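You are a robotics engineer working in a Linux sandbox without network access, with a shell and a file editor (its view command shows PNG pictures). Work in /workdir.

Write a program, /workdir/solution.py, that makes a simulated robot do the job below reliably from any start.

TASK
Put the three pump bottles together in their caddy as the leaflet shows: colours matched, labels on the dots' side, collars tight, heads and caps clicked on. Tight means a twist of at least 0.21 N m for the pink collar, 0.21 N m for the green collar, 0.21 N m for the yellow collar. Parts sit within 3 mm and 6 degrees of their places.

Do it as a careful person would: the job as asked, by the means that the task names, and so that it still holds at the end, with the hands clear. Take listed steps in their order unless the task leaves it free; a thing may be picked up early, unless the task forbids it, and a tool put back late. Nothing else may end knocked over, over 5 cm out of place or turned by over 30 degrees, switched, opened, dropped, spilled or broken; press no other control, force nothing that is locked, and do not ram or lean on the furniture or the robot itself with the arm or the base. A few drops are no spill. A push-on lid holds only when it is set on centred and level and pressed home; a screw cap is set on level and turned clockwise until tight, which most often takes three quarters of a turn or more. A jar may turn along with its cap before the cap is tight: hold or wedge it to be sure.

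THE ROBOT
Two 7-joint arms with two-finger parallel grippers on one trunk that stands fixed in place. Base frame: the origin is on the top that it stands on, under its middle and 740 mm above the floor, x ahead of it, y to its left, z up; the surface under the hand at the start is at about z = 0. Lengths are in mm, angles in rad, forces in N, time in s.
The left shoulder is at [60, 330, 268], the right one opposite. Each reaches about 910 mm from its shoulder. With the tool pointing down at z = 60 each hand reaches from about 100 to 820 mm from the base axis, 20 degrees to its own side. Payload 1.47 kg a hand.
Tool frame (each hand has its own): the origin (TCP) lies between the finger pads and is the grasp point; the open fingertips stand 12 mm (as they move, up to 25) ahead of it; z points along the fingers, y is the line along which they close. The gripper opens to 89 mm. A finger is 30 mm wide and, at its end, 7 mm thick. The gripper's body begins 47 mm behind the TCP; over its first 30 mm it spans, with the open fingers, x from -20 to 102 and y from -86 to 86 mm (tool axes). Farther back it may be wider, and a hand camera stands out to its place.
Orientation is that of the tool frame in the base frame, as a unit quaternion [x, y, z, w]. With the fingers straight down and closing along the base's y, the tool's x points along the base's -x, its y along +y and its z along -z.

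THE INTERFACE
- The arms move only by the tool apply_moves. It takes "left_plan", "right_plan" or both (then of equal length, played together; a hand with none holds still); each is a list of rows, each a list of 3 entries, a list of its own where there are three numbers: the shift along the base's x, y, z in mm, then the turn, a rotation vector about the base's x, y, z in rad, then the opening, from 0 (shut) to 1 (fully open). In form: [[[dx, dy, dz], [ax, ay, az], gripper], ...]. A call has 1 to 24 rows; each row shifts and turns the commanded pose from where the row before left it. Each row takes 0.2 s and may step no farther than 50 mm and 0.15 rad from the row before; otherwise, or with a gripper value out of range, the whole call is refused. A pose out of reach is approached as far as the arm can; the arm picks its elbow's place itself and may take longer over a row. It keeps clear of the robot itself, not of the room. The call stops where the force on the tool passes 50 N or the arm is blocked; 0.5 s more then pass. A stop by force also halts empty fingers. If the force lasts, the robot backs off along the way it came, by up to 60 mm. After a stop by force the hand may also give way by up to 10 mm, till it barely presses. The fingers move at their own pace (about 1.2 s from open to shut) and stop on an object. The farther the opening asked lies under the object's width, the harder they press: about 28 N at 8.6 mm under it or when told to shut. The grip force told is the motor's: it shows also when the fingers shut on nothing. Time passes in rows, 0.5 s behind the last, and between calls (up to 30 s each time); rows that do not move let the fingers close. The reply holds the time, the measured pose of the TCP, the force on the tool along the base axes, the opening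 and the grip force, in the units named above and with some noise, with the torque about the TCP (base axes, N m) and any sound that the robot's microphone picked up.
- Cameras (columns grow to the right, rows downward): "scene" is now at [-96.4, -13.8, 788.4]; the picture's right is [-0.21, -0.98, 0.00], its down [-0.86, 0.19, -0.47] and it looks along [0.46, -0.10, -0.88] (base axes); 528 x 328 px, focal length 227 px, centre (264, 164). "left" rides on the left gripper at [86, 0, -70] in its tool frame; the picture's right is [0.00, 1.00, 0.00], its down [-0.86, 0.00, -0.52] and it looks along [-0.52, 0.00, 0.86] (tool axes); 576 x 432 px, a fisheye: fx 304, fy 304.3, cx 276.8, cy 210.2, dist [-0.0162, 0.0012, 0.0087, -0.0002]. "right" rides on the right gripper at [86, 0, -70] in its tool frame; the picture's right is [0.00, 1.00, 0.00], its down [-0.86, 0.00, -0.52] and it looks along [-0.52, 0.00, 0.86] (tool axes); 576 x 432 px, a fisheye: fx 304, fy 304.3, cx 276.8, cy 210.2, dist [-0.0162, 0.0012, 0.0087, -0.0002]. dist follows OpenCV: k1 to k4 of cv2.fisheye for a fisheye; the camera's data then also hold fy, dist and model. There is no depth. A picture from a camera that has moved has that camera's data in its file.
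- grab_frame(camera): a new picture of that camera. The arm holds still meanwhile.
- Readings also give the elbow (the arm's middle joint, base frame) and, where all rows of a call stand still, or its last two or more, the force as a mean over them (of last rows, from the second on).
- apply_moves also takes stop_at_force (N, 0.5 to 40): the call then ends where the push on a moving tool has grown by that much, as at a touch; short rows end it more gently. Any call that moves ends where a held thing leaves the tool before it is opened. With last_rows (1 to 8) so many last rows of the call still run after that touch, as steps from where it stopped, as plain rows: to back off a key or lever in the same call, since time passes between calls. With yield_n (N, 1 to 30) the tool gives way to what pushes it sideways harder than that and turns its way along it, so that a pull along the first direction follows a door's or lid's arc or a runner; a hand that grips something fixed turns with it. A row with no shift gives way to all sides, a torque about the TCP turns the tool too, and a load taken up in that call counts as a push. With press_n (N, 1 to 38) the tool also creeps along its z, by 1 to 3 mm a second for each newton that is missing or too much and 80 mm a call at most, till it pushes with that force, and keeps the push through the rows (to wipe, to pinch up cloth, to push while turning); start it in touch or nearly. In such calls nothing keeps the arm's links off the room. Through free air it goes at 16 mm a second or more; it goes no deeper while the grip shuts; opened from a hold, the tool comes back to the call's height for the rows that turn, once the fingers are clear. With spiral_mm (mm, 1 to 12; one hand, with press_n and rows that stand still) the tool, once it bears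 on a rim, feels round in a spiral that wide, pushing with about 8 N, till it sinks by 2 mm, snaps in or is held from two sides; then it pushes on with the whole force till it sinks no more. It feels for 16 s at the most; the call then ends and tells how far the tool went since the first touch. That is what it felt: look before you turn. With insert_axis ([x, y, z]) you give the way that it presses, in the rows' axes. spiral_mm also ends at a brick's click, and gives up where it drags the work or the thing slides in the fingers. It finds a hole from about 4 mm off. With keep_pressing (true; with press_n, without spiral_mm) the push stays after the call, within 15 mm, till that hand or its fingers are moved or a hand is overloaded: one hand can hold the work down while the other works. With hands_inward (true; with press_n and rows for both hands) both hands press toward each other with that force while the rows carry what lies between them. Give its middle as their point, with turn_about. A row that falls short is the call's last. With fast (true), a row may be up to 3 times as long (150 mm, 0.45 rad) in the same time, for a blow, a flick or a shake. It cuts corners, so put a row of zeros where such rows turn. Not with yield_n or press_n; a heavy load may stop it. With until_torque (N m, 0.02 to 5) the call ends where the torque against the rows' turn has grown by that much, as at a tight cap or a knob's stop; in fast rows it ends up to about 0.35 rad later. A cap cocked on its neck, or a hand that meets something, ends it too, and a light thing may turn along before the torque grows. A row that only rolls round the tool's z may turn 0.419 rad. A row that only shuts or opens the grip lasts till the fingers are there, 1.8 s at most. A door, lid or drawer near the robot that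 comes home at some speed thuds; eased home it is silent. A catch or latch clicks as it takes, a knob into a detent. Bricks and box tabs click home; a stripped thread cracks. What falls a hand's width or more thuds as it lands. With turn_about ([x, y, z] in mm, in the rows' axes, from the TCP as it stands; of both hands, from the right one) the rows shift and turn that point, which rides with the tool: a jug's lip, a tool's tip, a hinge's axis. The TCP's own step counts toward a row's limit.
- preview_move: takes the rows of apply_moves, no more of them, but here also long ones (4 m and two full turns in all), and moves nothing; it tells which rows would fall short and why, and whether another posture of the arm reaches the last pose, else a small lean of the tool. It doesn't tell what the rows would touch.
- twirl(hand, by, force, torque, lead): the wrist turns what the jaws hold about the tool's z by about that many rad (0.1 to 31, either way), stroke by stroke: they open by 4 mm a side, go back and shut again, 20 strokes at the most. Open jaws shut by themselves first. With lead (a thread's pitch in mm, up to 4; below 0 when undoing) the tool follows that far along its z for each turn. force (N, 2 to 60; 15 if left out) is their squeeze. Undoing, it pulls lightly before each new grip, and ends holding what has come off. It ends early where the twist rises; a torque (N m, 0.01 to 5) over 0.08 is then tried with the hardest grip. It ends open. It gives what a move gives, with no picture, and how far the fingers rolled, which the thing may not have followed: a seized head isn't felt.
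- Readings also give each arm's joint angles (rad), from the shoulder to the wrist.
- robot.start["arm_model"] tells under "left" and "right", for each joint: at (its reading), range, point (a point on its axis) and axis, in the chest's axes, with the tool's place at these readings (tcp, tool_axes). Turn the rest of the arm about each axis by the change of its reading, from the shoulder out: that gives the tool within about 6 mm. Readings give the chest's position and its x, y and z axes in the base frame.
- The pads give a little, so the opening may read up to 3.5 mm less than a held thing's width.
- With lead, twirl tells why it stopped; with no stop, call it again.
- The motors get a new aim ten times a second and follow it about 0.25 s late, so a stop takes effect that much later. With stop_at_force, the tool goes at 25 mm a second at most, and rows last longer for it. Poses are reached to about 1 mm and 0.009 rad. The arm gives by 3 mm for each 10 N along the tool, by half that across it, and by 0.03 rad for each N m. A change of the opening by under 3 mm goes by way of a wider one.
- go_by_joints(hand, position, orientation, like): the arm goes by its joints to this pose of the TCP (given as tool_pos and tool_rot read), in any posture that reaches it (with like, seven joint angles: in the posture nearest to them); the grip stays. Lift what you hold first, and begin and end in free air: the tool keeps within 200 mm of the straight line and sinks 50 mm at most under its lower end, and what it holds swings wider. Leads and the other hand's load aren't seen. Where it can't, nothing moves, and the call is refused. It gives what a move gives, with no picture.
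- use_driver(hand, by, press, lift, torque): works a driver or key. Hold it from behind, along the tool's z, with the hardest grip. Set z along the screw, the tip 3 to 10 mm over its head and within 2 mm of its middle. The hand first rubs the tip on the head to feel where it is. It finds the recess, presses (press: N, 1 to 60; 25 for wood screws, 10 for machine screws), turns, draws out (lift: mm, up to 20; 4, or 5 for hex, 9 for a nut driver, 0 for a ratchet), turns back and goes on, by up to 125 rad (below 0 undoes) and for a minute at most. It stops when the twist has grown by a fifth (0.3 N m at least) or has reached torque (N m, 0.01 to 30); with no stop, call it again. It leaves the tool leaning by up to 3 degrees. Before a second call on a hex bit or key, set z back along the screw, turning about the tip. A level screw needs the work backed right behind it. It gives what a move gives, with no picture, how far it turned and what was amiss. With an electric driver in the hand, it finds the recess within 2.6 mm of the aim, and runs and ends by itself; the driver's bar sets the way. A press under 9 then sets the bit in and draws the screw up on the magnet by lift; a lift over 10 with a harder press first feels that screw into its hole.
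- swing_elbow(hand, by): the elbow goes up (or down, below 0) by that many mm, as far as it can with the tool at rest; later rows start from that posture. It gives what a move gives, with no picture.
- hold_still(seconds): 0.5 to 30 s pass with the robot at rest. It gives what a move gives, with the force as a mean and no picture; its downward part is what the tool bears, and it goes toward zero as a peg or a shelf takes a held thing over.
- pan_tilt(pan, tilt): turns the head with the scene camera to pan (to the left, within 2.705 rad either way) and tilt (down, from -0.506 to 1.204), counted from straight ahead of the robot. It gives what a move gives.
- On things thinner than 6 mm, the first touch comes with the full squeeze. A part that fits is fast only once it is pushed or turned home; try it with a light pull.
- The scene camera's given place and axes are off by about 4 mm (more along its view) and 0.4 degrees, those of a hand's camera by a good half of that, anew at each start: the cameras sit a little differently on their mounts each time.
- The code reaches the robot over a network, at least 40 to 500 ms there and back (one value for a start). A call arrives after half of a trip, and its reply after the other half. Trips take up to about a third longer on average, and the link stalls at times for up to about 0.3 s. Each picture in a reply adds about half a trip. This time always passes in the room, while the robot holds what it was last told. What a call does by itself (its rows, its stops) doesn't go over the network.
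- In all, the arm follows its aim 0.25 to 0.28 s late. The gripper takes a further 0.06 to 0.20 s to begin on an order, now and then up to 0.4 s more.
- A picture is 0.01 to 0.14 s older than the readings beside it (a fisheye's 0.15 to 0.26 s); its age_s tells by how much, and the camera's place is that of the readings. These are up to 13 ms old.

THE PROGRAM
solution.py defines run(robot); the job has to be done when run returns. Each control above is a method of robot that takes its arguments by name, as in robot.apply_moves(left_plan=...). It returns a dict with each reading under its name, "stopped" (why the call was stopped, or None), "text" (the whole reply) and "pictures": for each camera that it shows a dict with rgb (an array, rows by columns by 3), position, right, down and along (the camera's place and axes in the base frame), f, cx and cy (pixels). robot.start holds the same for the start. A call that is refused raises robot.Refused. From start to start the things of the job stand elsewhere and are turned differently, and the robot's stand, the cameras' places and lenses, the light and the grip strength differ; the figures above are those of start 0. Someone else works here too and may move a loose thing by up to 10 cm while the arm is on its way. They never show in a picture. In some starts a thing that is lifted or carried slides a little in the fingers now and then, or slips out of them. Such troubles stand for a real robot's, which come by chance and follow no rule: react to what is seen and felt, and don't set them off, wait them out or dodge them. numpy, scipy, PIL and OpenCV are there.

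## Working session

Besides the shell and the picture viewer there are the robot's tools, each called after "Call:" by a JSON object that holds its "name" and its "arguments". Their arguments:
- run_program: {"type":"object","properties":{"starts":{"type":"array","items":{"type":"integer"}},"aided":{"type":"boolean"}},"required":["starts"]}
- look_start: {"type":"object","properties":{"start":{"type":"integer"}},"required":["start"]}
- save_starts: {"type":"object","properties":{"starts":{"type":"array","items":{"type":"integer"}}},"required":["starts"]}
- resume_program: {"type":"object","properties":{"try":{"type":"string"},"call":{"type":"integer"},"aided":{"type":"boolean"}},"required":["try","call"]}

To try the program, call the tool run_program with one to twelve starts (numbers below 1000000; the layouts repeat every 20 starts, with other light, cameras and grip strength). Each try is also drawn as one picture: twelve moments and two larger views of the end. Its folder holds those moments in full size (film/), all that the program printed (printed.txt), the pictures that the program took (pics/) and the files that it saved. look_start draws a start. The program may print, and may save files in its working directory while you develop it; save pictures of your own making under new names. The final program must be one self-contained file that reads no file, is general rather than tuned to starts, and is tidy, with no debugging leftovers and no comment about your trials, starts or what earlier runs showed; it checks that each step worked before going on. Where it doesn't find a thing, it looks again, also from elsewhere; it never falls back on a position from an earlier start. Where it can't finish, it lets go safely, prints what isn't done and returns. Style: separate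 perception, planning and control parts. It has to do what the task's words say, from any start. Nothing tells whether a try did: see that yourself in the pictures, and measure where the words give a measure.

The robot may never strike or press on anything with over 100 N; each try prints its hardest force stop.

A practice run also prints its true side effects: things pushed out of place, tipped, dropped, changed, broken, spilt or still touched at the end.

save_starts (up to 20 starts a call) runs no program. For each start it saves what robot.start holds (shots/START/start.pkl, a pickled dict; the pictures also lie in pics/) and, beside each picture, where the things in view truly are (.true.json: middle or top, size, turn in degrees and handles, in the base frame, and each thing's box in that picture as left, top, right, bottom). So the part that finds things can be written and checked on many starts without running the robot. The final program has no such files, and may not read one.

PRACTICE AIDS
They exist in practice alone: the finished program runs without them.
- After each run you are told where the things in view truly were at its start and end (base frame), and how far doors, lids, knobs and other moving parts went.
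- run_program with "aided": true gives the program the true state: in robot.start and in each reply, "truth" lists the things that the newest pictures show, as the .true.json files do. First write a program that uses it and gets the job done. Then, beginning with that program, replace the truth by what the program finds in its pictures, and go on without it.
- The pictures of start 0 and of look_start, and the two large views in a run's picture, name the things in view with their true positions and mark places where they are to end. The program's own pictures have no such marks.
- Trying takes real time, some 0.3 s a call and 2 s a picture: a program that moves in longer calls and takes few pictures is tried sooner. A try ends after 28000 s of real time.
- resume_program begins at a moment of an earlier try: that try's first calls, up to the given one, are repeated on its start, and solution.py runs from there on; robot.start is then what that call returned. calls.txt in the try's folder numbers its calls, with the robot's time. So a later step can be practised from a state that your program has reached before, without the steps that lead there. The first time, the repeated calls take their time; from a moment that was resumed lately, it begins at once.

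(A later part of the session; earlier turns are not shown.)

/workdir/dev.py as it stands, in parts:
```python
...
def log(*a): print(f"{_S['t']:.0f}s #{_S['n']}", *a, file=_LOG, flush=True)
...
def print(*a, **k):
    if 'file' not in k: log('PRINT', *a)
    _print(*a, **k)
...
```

Call:
{"name": "run_program", "arguments": {"starts": [143,144,145,147,149,152,154,155,156,157,158,159], "aided": true}}

```text
start 143: the program ran to its end; ended at 1530 s after 797 calls; force stops 0; side effects: none; picture: runs/023_start143/film.png
truly, at the start (base frame, mm): bottle caddy middle [317.0, -128.0, 20.0], turned 42.0 degrees; pink bottle middle [317.0, 199.0, 61.0], turned -22.0 degrees; pink pump middle [397.0, -513.0, 83.0], turned -83.0 degrees; green bottle middle [337.0, 358.0, 53.0], turned -162.0 degrees; green pump middle [380.0, -374.0, 83.0], turned -83.0 degrees; yellow bottle middle [385.0, 65.0, 61.0], turned -33.0 degrees; yellow pump middle [389.0, -443.0, 83.0], turned -83.0 degrees; pink collar middle [293.0, -510.0, 17.0], turned -152.0 degrees; pink pump head middle [175.0, -369.0, 16.0], turned -90.0 degrees; pink travel cap middle [92.0, 9.0, 32.0], turned 16.0 degrees; green collar middle [282.0, -354.0, 17.0], turned 27.0 degrees; green pump head middle [165.0, -496.0, 7.0], turned -69.0 degrees; green travel cap middle [335.0, 297.0, 36.0], turned 91.0 degrees; yellow collar middle [311.0, -287.0, 9.0], turned 103.0 degrees; yellow pump head middle [164.0, -221.0, 8.0], turned -118.0 degrees; yellow travel cap middle [301.0, 84.0, 40.0], turned -168.0 degrees
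truly, at the end (base frame, mm): bottle caddy middle [317.0, -128.0, 20.0], turned 42.0 degrees; pink bottle middle [261.0, -178.0, 63.0], turned 42.0 degrees; pink pump middle [261.0, -179.0, 82.0], turned -92.0 degrees; green bottle middle [317.0, -128.0, 63.0], turned 42.0 degrees; green pump middle [318.0, -128.0, 82.0], turned -85.0 degrees; yellow bottle middle [374.0, -78.0, 63.0], turned 41.0 degrees; yellow pump middle [374.0, -78.0, 82.0], turned -97.0 degrees; pink collar middle [261.0, -178.0, 112.0], turned -154.0 degrees; pink pump head middle [263.0, -181.0, 144.0], turned 41.0 degrees; pink travel cap middle [261.0, -178.0, 126.0], turned 9.0 degrees; green collar middle [317.0, -128.0, 112.0], turned -1.0 degrees; green pump head middle [320.0, -130.0, 144.0], turned 41.0 degrees; green travel cap middle [317.0, -128.0, 126.0], turned 70.0 degrees; yellow collar middle [374.0, -78.0, 112.0], turned 87.0 degrees; yellow pump head middle [376.0, -80.0, 145.0], turned 41.0 degrees; yellow travel cap middle [374.0, -78.0, 126.0], turned -155.0 degrees
All three bottles are put together.

start 144: the program ran to its end; ended at 1686 s after 925 calls; force stops 0; side effects: none; picture: runs/023_start144/film.png
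truly, at the start (base frame, mm): bottle caddy middle [350.0, -21.0, 20.0], turned -133.0 degrees; pink bottle middle [608.0, 368.0, 53.0], turned -87.0 degrees; pink pump middle [463.0, -360.0, 83.0], turned -90.0 degrees; green bottle middle [169.0, 270.0, 23.0], turned -75.0 degrees; green pump middle [463.0, -220.0, 83.0], turned -90.0 degrees; yellow bottle middle [183.0, 144.0, 53.0], turned -179.0 degrees; yellow pump middle [463.0, -290.0, 83.0], turned -90.0 degrees; pink collar middle [518.0, -333.0, 9.0], turned -53.0 degrees; pink pump head middle [436.0, -453.0, 8.0], turned -141.0 degrees; pink travel cap middle [280.0, 389.0, 40.0], turned -3.0 degrees; green collar middle [176.0, -213.0, 9.0], turned -56.0 degrees; green pump head middle [487.0, -25.0, 8.0], turned 3.0 degrees; green travel cap middle [421.0, 141.0, 32.0], turned 45.0 degrees; yellow collar middle [342.0, -189.0, 17.0], turned 103.0 degrees; yellow pump head middle [391.0, -249.0, 16.0], turned 80.0 degrees; yellow travel cap middle [370.0, 426.0, 40.0], turned -61.0 degrees
truly, at the end (base frame, mm): bottle caddy middle [350.0, -21.0, 20.0], turned -134.0 degrees; pink bottle middle [402.0, 33.0, 63.0], turned -132.0 degrees; pink pump middle [402.0, 34.0, 82.0], turned -84.0 degrees; green bottle middle [350.0, -21.0, 63.0], turned -135.0 degrees; green pump middle [349.0, -21.0, 82.0], turned -85.0 degrees; yellow bottle middle [298.0, -75.0, 63.0], turned -133.0 degrees; yellow pump middle [298.0, -75.0, 82.0], turned -91.0 degrees; pink collar middle [402.0, 33.0, 112.0], turned -59.0 degrees; pink pump head middle [400.0, 35.0, 144.0], turned -131.0 degrees; pink travel cap middle [402.0, 33.0, 126.0], turned -51.0 degrees; green collar middle [350.0, -21.0, 112.0], turned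 -57.0 degrees; green pump head middle [347.0, -19.0, 144.0], turned -135.0 degrees; green travel cap middle [350.0, -21.0, 126.0], turned 45.0 degrees; yellow collar middle [298.0, -75.0, 112.0], turned 94.0 degrees; yellow pump head middle [296.0, -73.0, 144.0], turned -133.0 degrees; yellow travel cap middle [298.0, -75.0, 126.0], turned -147.0 degrees
All three bottles are put together.

start 145: the program ran to its end; ended at 1819 s after 999 calls; force stops 0; side effects: none; picture: runs/023_start145/film.png
truly, at the start (base frame, mm): bottle caddy middle [183.0, -105.0, 20.0], turned -16.0 degrees; pink bottle middle [174.0, 313.0, 61.0], turned 130.0 degrees; pink pump middle [363.0, -410.0, 83.0], turned -90.0 degrees; green bottle middle [85.0, 161.0, 53.0], turned -118.0 degrees; green pump middle [363.0, -270.0, 83.0], turned -90.0 degrees; yellow bottle middle [370.0, 411.0, 23.0], turned -59.0 degrees; yellow pump middle [363.0, -340.0, 83.0], turned -90.0 degrees; pink pump head middle [68.0, -225.0, 8.0], turned -95.0 degrees; pink travel cap middle [255.0, 31.0, 32.0], turned 154.0 degrees; green collar middle [305.0, -331.0, 17.0], turned -3.0 degrees; green pump head middle [303.0, -261.0, 16.0], turned -103.0 degrees; green travel cap middle [353.0, 61.0, 32.0], turned 78.0 degrees; yellow collar middle [192.0, -398.0, 17.0], turned -63.0 degrees; yellow pump head middle [140.0, -211.0, 7.0], turned -136.0 degrees; yellow travel cap middle [96.0, 14.0, 32.0], turned 36.0 degrees; bottle leaflet middle [514.0, -27.0, 133.0], turned -91.0 degrees
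truly, at the end (base frame, mm): bottle caddy middle [183.0, -106.0, 20.0], turned -16.0 degrees; pink bottle middle [111.0, -84.0, 63.0], turned -17.0 degrees; pink pump middle [111.0, -84.0, 82.0], turned -79.0 degrees; green bottle middle [182.0, -105.0, 63.0], turned -16.0 degrees; green pump middle [182.0, -104.0, 82.0], turned -94.0 degrees; yellow bottle middle [254.0, -127.0, 63.0], turned -15.0 degrees; yellow pump middle [254.0, -127.0, 82.0], turned -102.0 degrees; pink collar middle [111.0, -84.0, 112.0], turned -13.0 degrees; pink pump head middle [110.0, -87.0, 144.0], turned -18.0 degrees; pink travel cap middle [111.0, -84.0, 126.0], turned 141.0 degrees; green collar middle [182.0, -105.0, 112.0], turned -60.0 degrees; green pump head middle [181.0, -107.0, 144.0], turned -18.0 degrees; green travel cap middle [182.0, -105.0, 126.0], turned 81.0 degrees; yellow collar middle [254.0, -127.0, 112.0], turned -50.0 degrees; yellow pump head middle [253.0, -130.0, 145.0], turned -16.0 degrees; yellow travel cap middle [254.0, -127.0, 126.0], turned 40.0 degrees
All three bottles are put together.

start 147: the program ran to its end; ended at 1708 s after 881 calls; force stops 0; side effects: none; picture: runs/023_start147/film.png
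truly, at the start (base frame, mm): bottle caddy middle [361.0, -33.0, 20.0], turned -91.0 degrees; pink bottle middle [199.0, 332.0, 23.0], turned 79.0 degrees; pink pump middle [463.0, -410.0, 83.0], turned -90.0 degrees; green bottle middle [464.0, -128.0, 53.0], turned 169.0 degrees; green pump middle [463.0, -270.0, 83.0], turned -90.0 degrees; yellow bottle middle [642.0, 254.0, 53.0], turned -33.0 degrees; yellow pump middle [463.0, -340.0, 83.0], turned -90.0 degrees; pink collar middle [77.0, -173.0, 9.0], turned 98.0 degrees; pink pump head middle [526.0, -295.0, 8.0], turned 139.0 degrees; pink travel cap middle [250.0, -43.0, 32.0], turned -177.0 degrees; green collar middle [315.0, -387.0, 17.0], turned 178.0 degrees; green pump head middle [162.0, -206.0, 8.0], turned -119.0 degrees; green travel cap middle [330.0, 357.0, 40.0], turned -109.0 degrees; yellow collar middle [203.0, -507.0, 9.0], turned -159.0 degrees; yellow pump head middle [219.0, -139.0, 8.0], turned -145.0 degrees; yellow travel cap middle [189.0, 106.0, 32.0], turned -110.0 degrees
truly, at the end (base frame, mm): bottle caddy middle [360.0, -33.0, 20.0], turned -91.0 degrees; pink bottle middle [362.0, 42.0, 63.0], turned -91.0 degrees; pink pump middle [363.0, 42.0, 82.0], turned -79.0 degrees; green bottle middle [361.0, -34.0, 63.0], turned -91.0 degrees; yellow bottle middle [359.0, -108.0, 63.0], turned -91.0 degrees; yellow pump middle [359.0, -109.0, 82.0], turned -88.0 degrees; pink collar middle [362.0, 42.0, 112.0], turned 134.0 degrees; pink pump head middle [360.0, 42.0, 144.0], turned -91.0 degrees; pink travel cap middle [362.0, 42.0, 126.0], turned -165.0 degrees; green collar middle [361.0, -34.0, 112.0], turned 167.0 degrees; green travel cap middle [361.0, -34.0,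 126.0], turned -149.0 degrees; yellow collar middle [359.0, -108.0, 112.0], turned -173.0 degrees; yellow pump head middle [356.0, -109.0, 145.0], turned -91.0 degrees; yellow travel cap middle [359.0, -108.0, 126.0], turned -125.0 degrees; bottle leaflet middle [612.0, -22.0, 133.0], turned -90.0 degrees; pump board middle [376.0, -340.0, 58.0], turned -90.0 degrees
All three bottles are put together.

start 149: the program ran to its end; ended at 1506 s after 814 calls; force stops 0; side effects: none; picture: runs/023_start149/film.png
truly, at the start (base frame, mm): bottle caddy middle [416.0, 3.0, 20.0], turned 81.0 degrees; pink bottle middle [165.0, 96.0, 53.0], turned 159.0 degrees; pink pump middle [455.0, -381.0, 83.0], turned -91.0 degrees; green bottle middle [421.0, 331.0, 61.0], turned 59.0 degrees; green pump middle [456.0, -241.0, 83.0], turned -91.0 degrees; yellow bottle middle [579.0, 372.0, 23.0], turned -11.0 degrees; yellow pump middle [456.0, -311.0, 83.0], turned -91.0 degrees; pink collar middle [340.0, -289.0, 17.0], turned 180.0 degrees; pink pump head middle [225.0, 40.0, 8.0], turned -179.0 degrees; pink travel cap middle [315.0, 21.0, 32.0], turned -127.0 degrees; green collar middle [281.0, -260.0, 17.0], turned 94.0 degrees; green pump head middle [528.0, -351.0, 8.0], turned 137.0 degrees; green travel cap middle [286.0, 345.0, 40.0], turned 21.0 degrees; yellow collar middle [200.0, -255.0, 9.0], turned -42.0 degrees; yellow pump head middle [621.0, -270.0, 8.0], turned 122.0 degrees; yellow travel cap middle [406.0, 493.0, 32.0], turned 115.0 degrees
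truly, at the end (base frame, mm): bottle caddy middle [416.0, 3.0, 20.0], turned 81.0 degrees; pink bottle middle [404.0, -71.0, 63.0], turned 81.0 degrees; pink pump middle [404.0, -71.0, 82.0], turned -85.0 degrees; green bottle middle [416.0, 3.0, 63.0], turned 81.0 degrees; yellow bottle middle [427.0, 76.0, 63.0], turned 81.0 degrees; yellow pump middle [428.0, 76.0, 82.0], turned -91.0 degrees; pink collar middle [404.0, -71.0, 112.0], turned 178.0 degrees; pink travel cap middle [404.0, -71.0, 126.0], turned -128.0 degrees; green collar middle [416.0, 3.0, 112.0], turned 95.0 degrees; green travel cap middle [416.0, 3.0, 126.0], turned 33.0 degrees; yellow collar middle [427.0, 76.0, 112.0], turned -51.0 degrees; yellow pump head middle [431.0, 76.0, 144.0], turned 82.0 degrees; yellow travel cap middle [427.0, 76.0, 126.0], turned 150.0 degrees; bottle leaflet middle [617.0, 8.0, 133.0], turned -92.0 degrees; bottle board middle [375.0, 290.0, 4.0], turned -90.0 degrees; pump board middle [369.0, -310.0, 58.0], turned -90.0 degrees
All three bottles are put together.

start 152: the program ran to its end; ended at 1555 s after 820 calls; force stops 0; side effects: none; picture: runs/023_start152/film.png
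truly, at the start (base frame, mm): bottle caddy middle [387.0, -8.0, 20.0], turned -86.0 degrees; pink bottle middle [204.0, 432.0, 53.0], turned 33.0 degrees; pink pump middle [463.0, -360.0, 83.0], turned -90.0 degrees; green bottle middle [357.0, 208.0, 61.0], turned -69.0 degrees; green pump middle [463.0, -220.0, 83.0], turned -90.0 degrees; yellow bottle middle [425.0, 124.0, 51.0], turned 56.0 degrees; yellow pump middle [463.0, -290.0, 83.0], turned -90.0 degrees; pink collar middle [210.0, -422.0, 9.0], turned 13.0 degrees; pink pump head middle [414.0, -360.0, 16.0], turned -179.0 degrees; pink travel cap middle [377.0, 484.0, 32.0], turned 70.0 degrees; green collar middle [243.0, -96.0, 9.0], turned 81.0 degrees; green pump head middle [255.0, -211.0, 16.0], turned -132.0 degrees; green travel cap middle [267.0, 133.0, 32.0], turned -56.0 degrees; yellow collar middle [469.0, -39.0, 9.0], turned -61.0 degrees; yellow pump head middle [536.0, -287.0, 8.0], turned 115.0 degrees; yellow travel cap middle [219.0, 29.0, 32.0], turned -83.0 degrees
truly, at the end (base frame, mm): bottle caddy middle [387.0, -8.0, 20.0], turned -86.0 degrees; pink bottle middle [382.0, 67.0, 63.0], turned -86.0 degrees; pink pump middle [382.0, 67.0, 82.0], turned -80.0 degrees; green bottle middle [387.0, -8.0, 63.0], turned -86.0 degrees; yellow bottle middle [392.0, -83.0, 63.0], turned -86.0 degrees; yellow pump middle [392.0, -83.0, 82.0], turned -84.0 degrees; pink collar middle [382.0, 67.0, 112.0], turned 75.0 degrees; pink pump head middle [379.0, 67.0, 144.0], turned -85.0 degrees; pink travel cap middle [382.0, 67.0, 126.0], turned 28.0 degrees; green collar middle [387.0, -8.0, 112.0], turned 67.0 degrees; green pump head middle [383.0, -9.0, 144.0], turned -87.0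 degrees; green travel cap middle [387.0, -8.0, 126.0], turned -63.0 degrees; yellow collar middle [392.0, -83.0, 112.0], turned -63.0 degrees; yellow pump head middle [389.0, -83.0, 144.0], turned -86.0 degrees; yellow travel cap middle [392.0, -83.0, 126.0], turned -74.0 degrees; bottle leaflet middle [622.0, 0.0, 133.0], turned -88.0 degrees
All three bottles are put together.

start 154: the program ran to its end; ended at 1625 s after 906 calls; force stops 0; side effects: none; picture: runs/023_start154/film.png
truly, at the start (base frame, mm): bottle caddy middle [221.0, -127.0, 20.0], turned -81.0 degrees; pink bottle middle [309.0, 376.0, 53.0], turned 45.0 degrees; pink pump middle [463.0, -460.0, 83.0], turned -90.0 degrees; green bottle middle [448.0, 184.0, 61.0], turned -133.0 degrees; green pump middle [463.0, -320.0, 83.0], turned -90.0 degrees; yellow bottle middle [148.0, 154.0, 23.0], turned 86.0 degrees; yellow pump middle [463.0, -390.0, 83.0], turned -90.0 degrees; pink collar middle [102.0, -472.0, 9.0], turned -35.0 degrees; pink pump head middle [459.0, -94.0, 8.0], turned -34.0 degrees; pink travel cap middle [413.0, 113.0, 40.0], turned 25.0 degrees; green collar middle [405.0, -382.0, 17.0], turned 81.0 degrees; green pump head middle [346.0, -75.0, 8.0], turned 111.0 degrees; green travel cap middle [364.0, 217.0, 40.0], turned -176.0 degrees; yellow collar middle [299.0, -489.0, 17.0], turned -115.0 degrees; yellow pump head middle [531.0, -324.0, 8.0], turned 83.0 degrees; yellow travel cap middle [348.0, -165.0, 32.0], turned 151.0 degrees
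truly, at the end (base frame, mm): bottle caddy middle [221.0, -127.0, 20.0], turned -81.0 degrees; pink bottle middle [209.0, -53.0, 63.0], turned -80.0 degrees; pink pump middle [209.0, -54.0, 82.0], turned -92.0 degrees; green bottle middle [221.0, -127.0, 63.0], turned -81.0 degrees; green pump middle [222.0, -127.0, 82.0], turned -88.0 degrees; yellow bottle middle [233.0, -202.0, 63.0], turned -81.0 degrees; pink collar middle [209.0, -53.0, 112.0], turned 14.0 degrees; pink pump head middle [206.0, -54.0, 145.0], turned -81.0 degrees; pink travel cap middle [209.0, -53.0, 126.0], turned -3.0 degrees; green collar middle [221.0, -127.0, 112.0], turned 124.0 degrees; green pump head middle [219.0, -127.0, 144.0], turned -84.0 degrees; green travel cap middle [221.0, -127.0, 126.0], turned 113.0 degrees; yellow collar middle [233.0, -202.0, 112.0], turned -119.0 degrees; yellow pump head middle [230.0, -202.0, 144.0], turned -81.0 degrees; yellow travel cap middle [233.0, -202.0, 126.0], turned 156.0 degrees; pump board middle [375.0, -390.0, 58.0], turned -90.0 degrees
All three bottles are put together.

start 155: the program ran to its end; ended at 1378 s after 712 calls; force stops 0; side effects: none; picture: runs/023_start155/film.png
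truly, at the start (base frame, mm): bottle caddy middle [395.0, 0.0, 20.0], turned -90.0 degrees; pink bottle middle [128.0, 426.0, 53.0], turned -38.0 degrees; pink pump middle [463.0, -360.0, 83.0], turned -90.0 degrees; green bottle middle [641.0, 333.0, 53.0], turned -74.0 degrees; green pump middle [463.0, -220.0, 83.0], turned -90.0 degrees; yellow bottle middle [488.0, 320.0, 61.0], turned 162.0 degrees; yellow pump middle [463.0, -290.0, 83.0], turned -90.0 degrees; pink collar middle [183.0, -349.0, 9.0], turned 71.0 degrees; pink pump head middle [208.0, -62.0, 8.0], turned 161.0 degrees; pink travel cap middle [217.0, 121.0, 32.0], turned -92.0 degrees; green collar middle [423.0, -445.0, 9.0], turned -82.0 degrees; green pump head middle [385.0, -187.0, 16.0], turned -101.0 degrees; green travel cap middle [473.0, 120.0, 32.0], turned 104.0 degrees; yellow collar middle [291.0, -49.0, 9.0], turned -139.0 degrees; yellow pump head middle [222.0, -130.0, 8.0], turned 138.0 degrees; yellow travel cap middle [299.0, 114.0, 32.0], turned 19.0 degrees
truly, at the end (base frame, mm): bottle caddy middle [395.0, 0.0, 20.0], turned -90.0 degrees; pink bottle middle [395.0, 75.0, 63.0], turned -89.0 degrees; pink pump middle [395.0, 76.0, 82.0], turned -74.0 degrees; green bottle middle [395.0, 1.0, 63.0], turned -89.0 degrees; green pump middle [395.0, 1.0, 82.0], turned -86.0 degrees; yellow bottle middle [395.0, -75.0, 63.0], turned -88.0 degrees; yellow pump middle [395.0, -75.0, 82.0], turned -75.0 degrees; pink collar middle [395.0, 75.0, 112.0], turned 127.0 degrees; pink pump head middle [392.0, 76.0, 144.0], turned -90.0 degrees; pink travel cap middle [395.0, 75.0, 126.0], turned -83.0 degrees; green collar middle [395.0, 1.0, 112.0], turned -91.0 degrees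; green pump head middle [392.0, 1.0, 146.0], turned -89.0 degrees; green travel cap middle [395.0, 1.0, 126.0], turned 84.0 degrees; yellow collar middle [395.0, -75.0, 112.0], turned -147.0 degrees; yellow pump head middle [392.0, -75.0, 144.0], turned -89.0 degrees; yellow travel cap middle [395.0, -75.0, 126.0], turned 16.0 degrees
All three bottles are put together.

start 156: the program ran to its end; ended at 1616 s after 796 calls; force stops 0; side effects: none; picture: runs/023_start156/film.png
truly, at the start (base frame, mm): bottle caddy middle [352.0, -143.0, 20.0], turned -23.0 degrees; pink bottle middle [592.0, 234.0, 53.0], turned -103.0 degrees; pink pump middle [463.0, -460.0, 83.0], turned -90.0 degrees; green bottle middle [193.0, 154.0, 53.0], turned 103.0 degrees; green pump middle [463.0, -320.0, 83.0], turned -90.0 degrees; yellow bottle middle [287.0, 259.0, 61.0], turned -3.0 degrees; yellow pump middle [463.0, -390.0, 83.0], turned -90.0 degrees; pink collar middle [399.0, -368.0, 17.0], turned -143.0 degrees; pink pump head middle [575.0, -417.0, 8.0], turned -90.0 degrees; pink travel cap middle [175.0, -45.0, 32.0], turned -157.0 degrees; green collar middle [605.0, -494.0, 9.0], turned -89.0 degrees; green pump head middle [140.0, -144.0, 8.0], turned 36.0 degrees; green travel cap middle [435.0, 131.0, 40.0], turned -103.0 degrees; yellow collar middle [170.0, -210.0, 9.0], turned 81.0 degrees; yellow pump head middle [223.0, -346.0, 8.0], turned 44.0 degrees; yellow travel cap middle [290.0, 159.0, 40.0], turned 0.0 degrees
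truly, at the end (base frame, mm): bottle caddy middle [352.0, -142.0, 20.0], turned -24.0 degrees; pink bottle middle [284.0, -111.0, 63.0], turned -24.0 degrees; pink pump middle [283.0, -112.0, 82.0], turned -81.0 degrees; green bottle middle [351.0, -142.0, 63.0], turned -25.0 degrees; green pump middle [351.0, -141.0, 82.0], turned -86.0 degrees; yellow bottle middle [420.0, -172.0, 63.0], turned -22.0 degrees; yellow pump middle [420.0, -172.0, 82.0], turned -95.0 degrees; pink collar middle [284.0, -111.0, 112.0], turned -163.0 degrees; pink pump head middle [282.0, -114.0, 144.0], turned -24.0 degrees; pink travel cap middle [284.0, -111.0, 126.0], turned -163.0 degrees; green collar middle [351.0, -142.0, 112.0], turned -100.0 degrees; green pump head middle [350.0, -144.0, 145.0], turned -23.0 degrees; green travel cap middle [351.0, -142.0, 126.0], turned -130.0 degrees; yellow collar middle [420.0, -172.0, 112.0], turned 59.0 degrees; yellow pump head middle [419.0, -175.0, 144.0], turned -23.0 degrees; yellow travel cap middle [420.0, -172.0, 126.0], turned 1.0 degrees
All three bottles are put together.

start 157: the program ran to its end; ended at 1718 s after 890 calls; force stops 0; side effects: none; picture: runs/023_start157/film.png
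truly, at the start (base frame, mm): bottle caddy middle [323.0, -61.0, 20.0], turned -139.0 degrees; pink bottle middle [484.0, 337.0, 53.0], turned 109.0 degrees; pink pump middle [413.0, -410.0, 83.0], turned -90.0 degrees; green bottle middle [352.0, 450.0, 23.0], turned 89.0 degrees; green pump middle [413.0, -270.0, 83.0], turned -90.0 degrees; yellow bottle middle [316.0, 54.0, 23.0], turned 79.0 degrees; yellow pump middle [413.0, -340.0, 83.0], turned -90.0 degrees; pink collar middle [242.0, -257.0, 17.0], turned 53.0 degrees; pink pump head middle [136.0, -249.0, 8.0], turned -157.0 degrees; pink travel cap middle [99.0, 23.0, 32.0], turned 125.0 degrees; green collar middle [276.0, -543.0, 9.0], turned -173.0 degrees; green pump head middle [568.0, -368.0, 8.0], turned 179.0 degrees; green travel cap middle [242.0, 83.0, 32.0], turned 7.0 degrees; yellow collar middle [317.0, -343.0, 17.0], turned -71.0 degrees; yellow pump head middle [312.0, -271.0, 16.0], turned -144.0 degrees; yellow travel cap middle [561.0, 216.0, 32.0], turned 127.0 degrees
truly, at the end (base frame, mm): bottle caddy middle [323.0, -60.0, 20.0], turned -140.0 degrees; pink bottle middle [379.0, -12.0, 63.0], turned -139.0 degrees; pink pump middle [380.0, -12.0, 82.0], turned -93.0 degrees; green bottle middle [322.0, -60.0, 63.0], turned -140.0 degrees; green pump middle [323.0, -60.0, 82.0], turned -81.0 degrees; yellow bottle middle [266.0, -108.0, 63.0], turned -140.0 degrees; yellow pump middle [266.0, -109.0, 82.0], turned -94.0 degrees; pink collar middle [379.0, -12.0, 112.0], turned 43.0 degrees; pink pump head middle [378.0, -10.0, 144.0], turned -140.0 degrees; pink travel cap middle [379.0, -12.0, 126.0], turned 99.0 degrees; green collar middle [322.0, -60.0, 112.0],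 turned 170.0 degrees; green pump head middle [321.0, -58.0, 144.0], turned -141.0 degrees; green travel cap middle [322.0, -60.0, 126.0], turned 6.0 degrees; yellow collar middle [266.0, -108.0, 112.0], turned -95.0 degrees; yellow pump head middle [264.0, -106.0, 144.0], turned -136.0 degrees; yellow travel cap middle [266.0, -108.0, 126.0], turned 82.0 degrees
All three bottles are put together.

start 158: the program ran to its end; ended at 1288 s after 697 calls; force stops 0; side effects: none; picture: runs/023_start158/film.png
truly, at the start (base frame, mm): bottle caddy middle [171.0, -87.0, 20.0], turned 86.0 degrees; pink bottle middle [600.0, 230.0, 53.0], turned 80.0 degrees; pink pump middle [463.0, -460.0, 83.0], turned -90.0 degrees; green bottle middle [294.0, -41.0, 53.0], turned 172.0 degrees; green pump middle [463.0, -320.0, 83.0], turned -90.0 degrees; yellow bottle middle [201.0, 196.0, 53.0], turned -36.0 degrees; yellow pump middle [463.0, -390.0, 83.0], turned -90.0 degrees; pink collar middle [346.0, -421.0, 17.0], turned -22.0 degrees; pink pump head middle [333.0, -103.0, 8.0], turned -163.0 degrees; pink travel cap middle [494.0, 356.0, 32.0], turned 112.0 degrees; green collar middle [275.0, -545.0, 9.0], turned -84.0 degrees; green pump head middle [417.0, -585.0, 8.0], turned -25.0 degrees; green travel cap middle [278.0, 261.0, 40.0], turned 144.0 degrees; yellow collar middle [417.0, -176.0, 9.0], turned -52.0 degrees; yellow pump head middle [397.0, -364.0, 16.0], turned 47.0 degrees; yellow travel cap middle [425.0, 187.0, 40.0], turned -21.0 degrees
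truly, at the end (base frame, mm): bottle caddy middle [171.0, -87.0, 20.0], turned 86.0 degrees; pink bottle middle [166.0, -162.0, 63.0], turned 86.0 degrees; pink pump middle [166.0, -162.0, 82.0], turned -98.0 degrees; green bottle middle [172.0, -87.0, 63.0], turned 85.0 degrees; green pump middle [172.0, -87.0, 82.0], turned -85.0 degrees; yellow bottle middle [177.0, -13.0, 63.0], turned 87.0 degrees; yellow pump middle [177.0, -13.0, 82.0], turned -89.0 degrees; pink collar middle [166.0, -162.0, 112.0], turned -39.0 degrees; pink pump head middle [169.0, -163.0, 144.0], turned 85.0 degrees; pink travel cap middle [166.0, -162.0, 126.0], turned 13.0 degrees; green collar middle [172.0, -87.0, 112.0], turned -74.0 degrees; green pump head middle [175.0, -87.0, 144.0], turned 85.0 degrees; green travel cap middle [172.0, -87.0, 126.0], turned 134.0 degrees; yellow collar middle [177.0, -13.0, 112.0], turned -68.0 degrees; yellow pump head middle [180.0, -13.0, 144.0], turned 85.0 degrees; yellow travel cap middle [177.0, -13.0, 126.0], turned -66.0 degrees
All three bottles are put together.

start 159: the program ran to its end; ended at 1555 s after 856 calls; force stops 0; side effects: none; picture: runs/023_start159/film.png
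truly, at the start (base frame, mm): bottle caddy middle [367.0, -158.0, 20.0], turned 167.0 degrees; pink bottle middle [537.0, 209.0, 53.0], turned 42.0 degrees; pink pump middle [463.0, -560.0, 83.0], turned -90.0 degrees; green bottle middle [227.0, 244.0, 53.0], turned 143.0 degrees; green pump middle [463.0, -420.0, 83.0], turned -90.0 degrees; yellow bottle middle [200.0, 89.0, 53.0], turned 24.0 degrees; yellow pump middle [463.0, -490.0, 83.0], turned -90.0 degrees; pink collar middle [404.0, -282.0, 9.0], turned 66.0 degrees; pink pump head middle [306.0, -285.0, 8.0], turned -2.0 degrees; pink travel cap middle [569.0, 85.0, 32.0], turned 155.0 degrees; green collar middle [415.0, -414.0, 17.0], turned -47.0 degrees; green pump head middle [102.0, -449.0, 8.0], turned -28.0 degrees; green travel cap middle [249.0, -52.0, 32.0], turned -29.0 degrees; yellow collar middle [334.0, -358.0, 15.0], turned 11.0 degrees; yellow pump head middle [363.0, -644.0, 8.0], turned 77.0 degrees; yellow travel cap middle [292.0, 137.0, 40.0], turned -47.0 degrees
truly, at the end (base frame, mm): bottle caddy middle [367.0, -158.0, 20.0], turned 167.0 degrees; pink bottle middle [440.0, -175.0, 63.0], turned 165.0 degrees; pink pump middle [440.0, -174.0, 82.0], turned -85.0 degrees; green bottle middle [367.0, -158.0, 63.0], turned 168.0 degrees; green pump middle [368.0, -159.0, 82.0], turned -95.0 degrees; yellow bottle middle [294.0, -141.0, 63.0], turned 167.0 degrees; yellow pump middle [294.0, -141.0, 82.0], turned -91.0 degrees; pink collar middle [440.0, -175.0, 112.0], turned 61.0 degrees; pink pump head middle [441.0, -172.0, 144.0], turned 165.0 degrees; pink travel cap middle [440.0, -175.0, 126.0], turned 158.0 degrees; green collar middle [367.0, -158.0, 112.0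], turned -72.0 degrees; green pump head middle [368.0, -156.0, 144.0], turned 167.0 degrees; green travel cap middle [367.0, -158.0, 126.0], turned -24.0 degrees; yellow collar middle [294.0, -141.0, 112.0], turned 4.0 degrees; yellow pump head middle [294.0, -138.0, 146.0], turned 167.0 degrees; yellow travel cap middle [294.0, -141.0, 126.0], turned -52.0 degrees
All three bottles are put together.
```

```bash
cd /workdir; grep "SETBACK\|HEARD\|VALUEERROR\|NO LOOK\|LOST\|TURNED\|is_raised\|Traceback\|NONE" runs/023_*/log.txt | cut -c15-17,26-150; ls runs/023_*/deliver*; for s in 155:green 159:yellow 157:yellow; do awk "/grasp ${s#*:} head/{f=1} /install ${s#*:} head/{print; f=0} f" runs/023_start${s%:*}/log.txt | grep -v follow | tail -9 | cut -c1-150; done
```

```text
144:321s #189 SETBACK it is no longer where it was
145:133s #88 grasp NONE (7s cpu)
145:660s #417 SETBACK there is no clear way to carry it
145:1310s #655 SETBACK there is no clear way to carry it
145:1660s #885 turn_head TURNED 
147:842s #435 SETBACK it is no longer where it was
152:578s #341 SETBACK it is no longer where it was
154:1431s #777 HEARD thud
154:1431s #777 SETBACK the left hand did not arrive (stopped in row 13 (left hand): the held thing left the tool; the commanded 
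154:1434s #779 SETBACK it slipped out of the fingers
154:1498s #821 SETBACK it is no longer where it was
155:1196s #593 turn_head TURNED 
156:1313s #608 turn_head TURNED 
156:1443s #687 turn_head TURNED 
158:956s #463 SETBACK it is no longer where it was
159:1175s #592 turn_head TURNED 
runs/023_start145/deliver_417.txt
runs/023_start145/deliver_655.txt
1073s #509 grasp green head right tilt0>seat open31 
1096s #522 fit_hold v98 d[-1.3  0.1  0. ] [-0.1 -0.1  2.7] err[ 0.9 -0.1 -0.8] tilt 0+0 yaw-1 
1096s #522 pick w16.8 err[ 0.9 -0.1 -0.8] tilt 0+0 yaw-1 
1102s #526 fit_hold v99 d[-0.  -0.1  0.1] [ 0.  -0.1 -0. ] err[ 1.  -0.2 -0.4] tilt 0+0 yaw-2 
1104s #529 fit_hold v100 d[-0.   0.   0.1] [ 0.  -0.1 -0. ] err[ 1.5 -0.6 -0.8] tilt 1-0 yaw-2 
1112s #535   feel 4.0 touch h6.0 off [0.2 0.5] 
1115s #536   feel 12.0 free h1.1 off [0.4 1. ] snap
1126s #544 seat_offset green head [1.5 0.7 3.2] err[-0.4 -0.2 -2.1] tilt 1-1 yaw-2 
1126s #544 install green head seated=True err[-0.4 -0.2 -2.1] tilt 1-1 yaw-2
1328s #694 grasp yellow head right tilt0>seat open24 
1344s #706 fit_hold v124 d[-0.3  0.   0.4] [-0.   0.1  0.2] err[0.2 0.2 0. ] tilt 0+0 yaw+1 
1344s #706 pick w17.0 err[0.2 0.2 0. ] tilt 0+0 yaw+1 
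1351s #710 fit_hold v125 d[-0.2 -0.   0.1] [-0.   0.1  0.1] err[-0.1  0.7 -0.1] tilt 0+0 yaw+1 
1354s #713 fit_hold v126 d[-0.1  0.   0.1] [-0.  -0.1  0. ] err[-0.2  1.3 -0.9] tilt 0+0 yaw+1 
1362s #720   feel 4.0 touch h5.8 off [1.4 0.3] 
1364s #721   feel 12.0 free h1.1 off [0.1 1.2] snap
1374s #730 seat_offset yellow head [ 2.8  1.2 -0.1] err[-0.9  0.1 -2.3] tilt 1-1 yaw+0 
1374s #730 install yellow head seated=True err[-0.9  0.1 -2.3] tilt 1-1 yaw+0
1451s #719 grasp yellow head right tilt0>seat open31 
1475s #733 fit_hold v133 d[-0.4  0.2  0.1] [ 0.  -0.1  4.3] err[-0.1 -0.4 -0.1] tilt 0+0 yaw-4 
1475s #733 pick w17.0 err[-0.1 -0.4 -0.1] tilt 0+0 yaw-4 
1481s #737 fit_hold v134 d[-0.2  0.1  0.2] [ 0.  -0.1 -0. ] err[ 0.3 -1.  -0.1] tilt 1-1 yaw-4 
1483s #740 fit_hold v135 d[-0.  -0.   0.1] [-0.  -0.1  0. ] err[ 0.3 -0.8 -0.2] tilt 1-1 yaw-4 
1495s #749   feel 4.0 free h6.4 off [ 1.  -1.3] 
1498s #750   feel 12.0 free h0.0 off [0.5 0.9] snap
1511s #759 seat_offset yellow head [-0.5  1.2  2.9] err[ 0.5 -0.1 -0.2] tilt 1-1 yaw-3 
1511s #759 install yellow head seated=True err[ 0.5 -0.1 -0.2] tilt 1-1 yaw-3
```

```bash
cd /workdir; python3 - <<'E'
import glob,re,numpy as np
for b in ('020','021','023'):
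  A=[]
  for run in sorted(glob.glob(f'runs/{b}_*')):
    for l in open(run+'/log.txt'):
        m=re.search(r'seat_offset \w+ head \[(.*?)\] err\[(.*?)\] tilt (\d+)\S+ yaw(\S+)',l)
        if m: o=list(map(float,m[1].split())); e=list(map(float,m[2].split())); A.append((o[2],-float(m[4]),o[0],-e[2],float(m[3])))
  A=np.array(A); print(b,len(A),'yaw true',np.round(A[:,1]).astype(int).tolist()); print('  meas-true',np.round(A[:,0]-A[:,1]).astype(int).tolist(),'rms',np.sqrt(np.mean((A[:,0]-A[:,1])**2)).round(2)); print('  height meas',A[:,2].mean().round(2),A[:,2].std().round(2),'true',np.unique(A[:,3],return_counts=True),'tilt',np.unique(A[:,4],return_counts=True))
E
```

```text
020 41 yaw true [1, 0, -1, -2, 0, -4, 0, -1, -1, 0, 1, -7, -1, -1, -1, 0, 0, 0, -14, 0, -1, 5, 1, 1, -1, -5, 1, 0, 0, -1, -1, 1, -5, 0, 1, 1, 0, -1, -1, -1, 2]
  meas-true [-1, 1, 0, 0, 1, 0, 0, 2, 3, 0, -1, 0, 0, 0, 2, 1, 1, 0, 0, -1, -1, -1, 0, -1, 0, -1, -1, 0, 0, 2, 0, -1, 0, 0, 2, 0, -2, 0, 0, 0, 0] rms 0.99
  height meas 0.02 1.0 true (array([0.1, 0.2, 0.3, 0.4, 1. , 1.1, 1.2, 1.3]), array([22,  7,  2,  3,  1,  3,  1,  2])) tilt (array([0., 1., 2.]), array([10, 24,  7]))
021 38 yaw true [0, -1, 1, 3, 0, 0, 0, 0, -2, -1, -1, 7, 1, 0, 0, 3, 1, -1, 0, 0, 5, 1, 2, 0, 2, 0, 0, 0, 0, 0, 0, 2, 3, -1, -1, 4, 0, 0]
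  meas-true [0, 2, -1, 0, 0, 0, 1, 0, 1, 1, 1, -1, 0, 1, 0, 0, -1, -1, 0, 0, 0, 0, -1, 0, 0, -1, -2, -1, -3, -2, 1, -2, 0, 2, 1, -2, -1, 0] rms 1.06
  height meas 0.03 0.96 true (array([-0.2, -0.1,  0. ,  0.1,  0.2,  0.3,  0.4,  1.1,  1.2]), array([ 1,  2,  5, 17,  6,  3,  2,  1,  1])) tilt (array([0., 1., 2.]), array([11, 24,  3]))
023 41 yaw true [0, -1, -1, 2, -2, 1, 1, -1, -4, 1, 0, -1, 0, 1, -1, 1, 0, -1, 0, 0, -4, 0, 0, 2, -3, 2, 0, 6, 0, -4, 0, 0, -1, 3, -1, -1, -1, 5, -2, 0, 0]
  meas-true [0, 0, 0, 1, 1, 1, 0, 1, -1, -1, -1, 3, 0, -1, 1, 0, 0, 2, -1, -2, 1, 2, -2, 1, -1, -2, 0, 0, 1, -1, -1, 0, -1, 0, 0, 1, 0, 3, 0, -1, 0] rms 1.15
  height meas 0.32 0.91 true (array([0.1, 0.2, 0.3, 1.1, 1.2, 1.3, 2.1, 2.3]), array([13, 12,  4,  4,  5,  1,  1,  1])) tilt (array([0., 1., 2.]), array([14, 26,  1]))
```

```bash
cd /workdir; ls; wc -l src/*.py; cat build.sh; ls runs | tail -15
```

```text
__pycache__
all2.sh
bias.py
build.sh
cs.py
dev.py
ed.py
exp0.py
fails.py
g0.py
geo_fit.py
k.py
kin0.py
lab.py
lib0.py
m.py
mc.py
mc0.txt
mos.py
off.py
pics
plot.py
replay.py
rp.py
runs
sh.py
shots
slides.py
solution.py
src
src_013
src_019
src_020
src_021
src_023
start0
t1.py
t2.py
t3.py
t4.py
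t5.py
t6.py
t7.py
top.py
tr.py
u1.py
u10.py
u11.py
u12.py
u13.py
u14.py
u15.py
u2.py
u3.py
u4.py
u5.py
u6.py
u7.py
u8.py
u9.py
v
w0.py
w1.py
w2.py
w3.py
w4.py
w5.py
w6.py
w7.py
x1.py
x2.py
x3.py
x4.py
   230 src/a_geometry.py
   230 src/b_models.py
   890 src/c_perception.py
   551 src/d_planning.py
   454 src/e_control.py
   255 src/f_job.py
  2610 total
cd /workdir; cat src/[a-f]_*.py > solution.py; [ "$1" = final ] || cat dev.py >> solution.py; python3 -m py_compile solution.py && wc -l solution.py
021_start142
021_start146
022_start138
023_start143
023_start144
023_start145
023_start147
023_start149
023_start152
023_start154
023_start155
023_start156
023_start157
023_start158
023_start159
```

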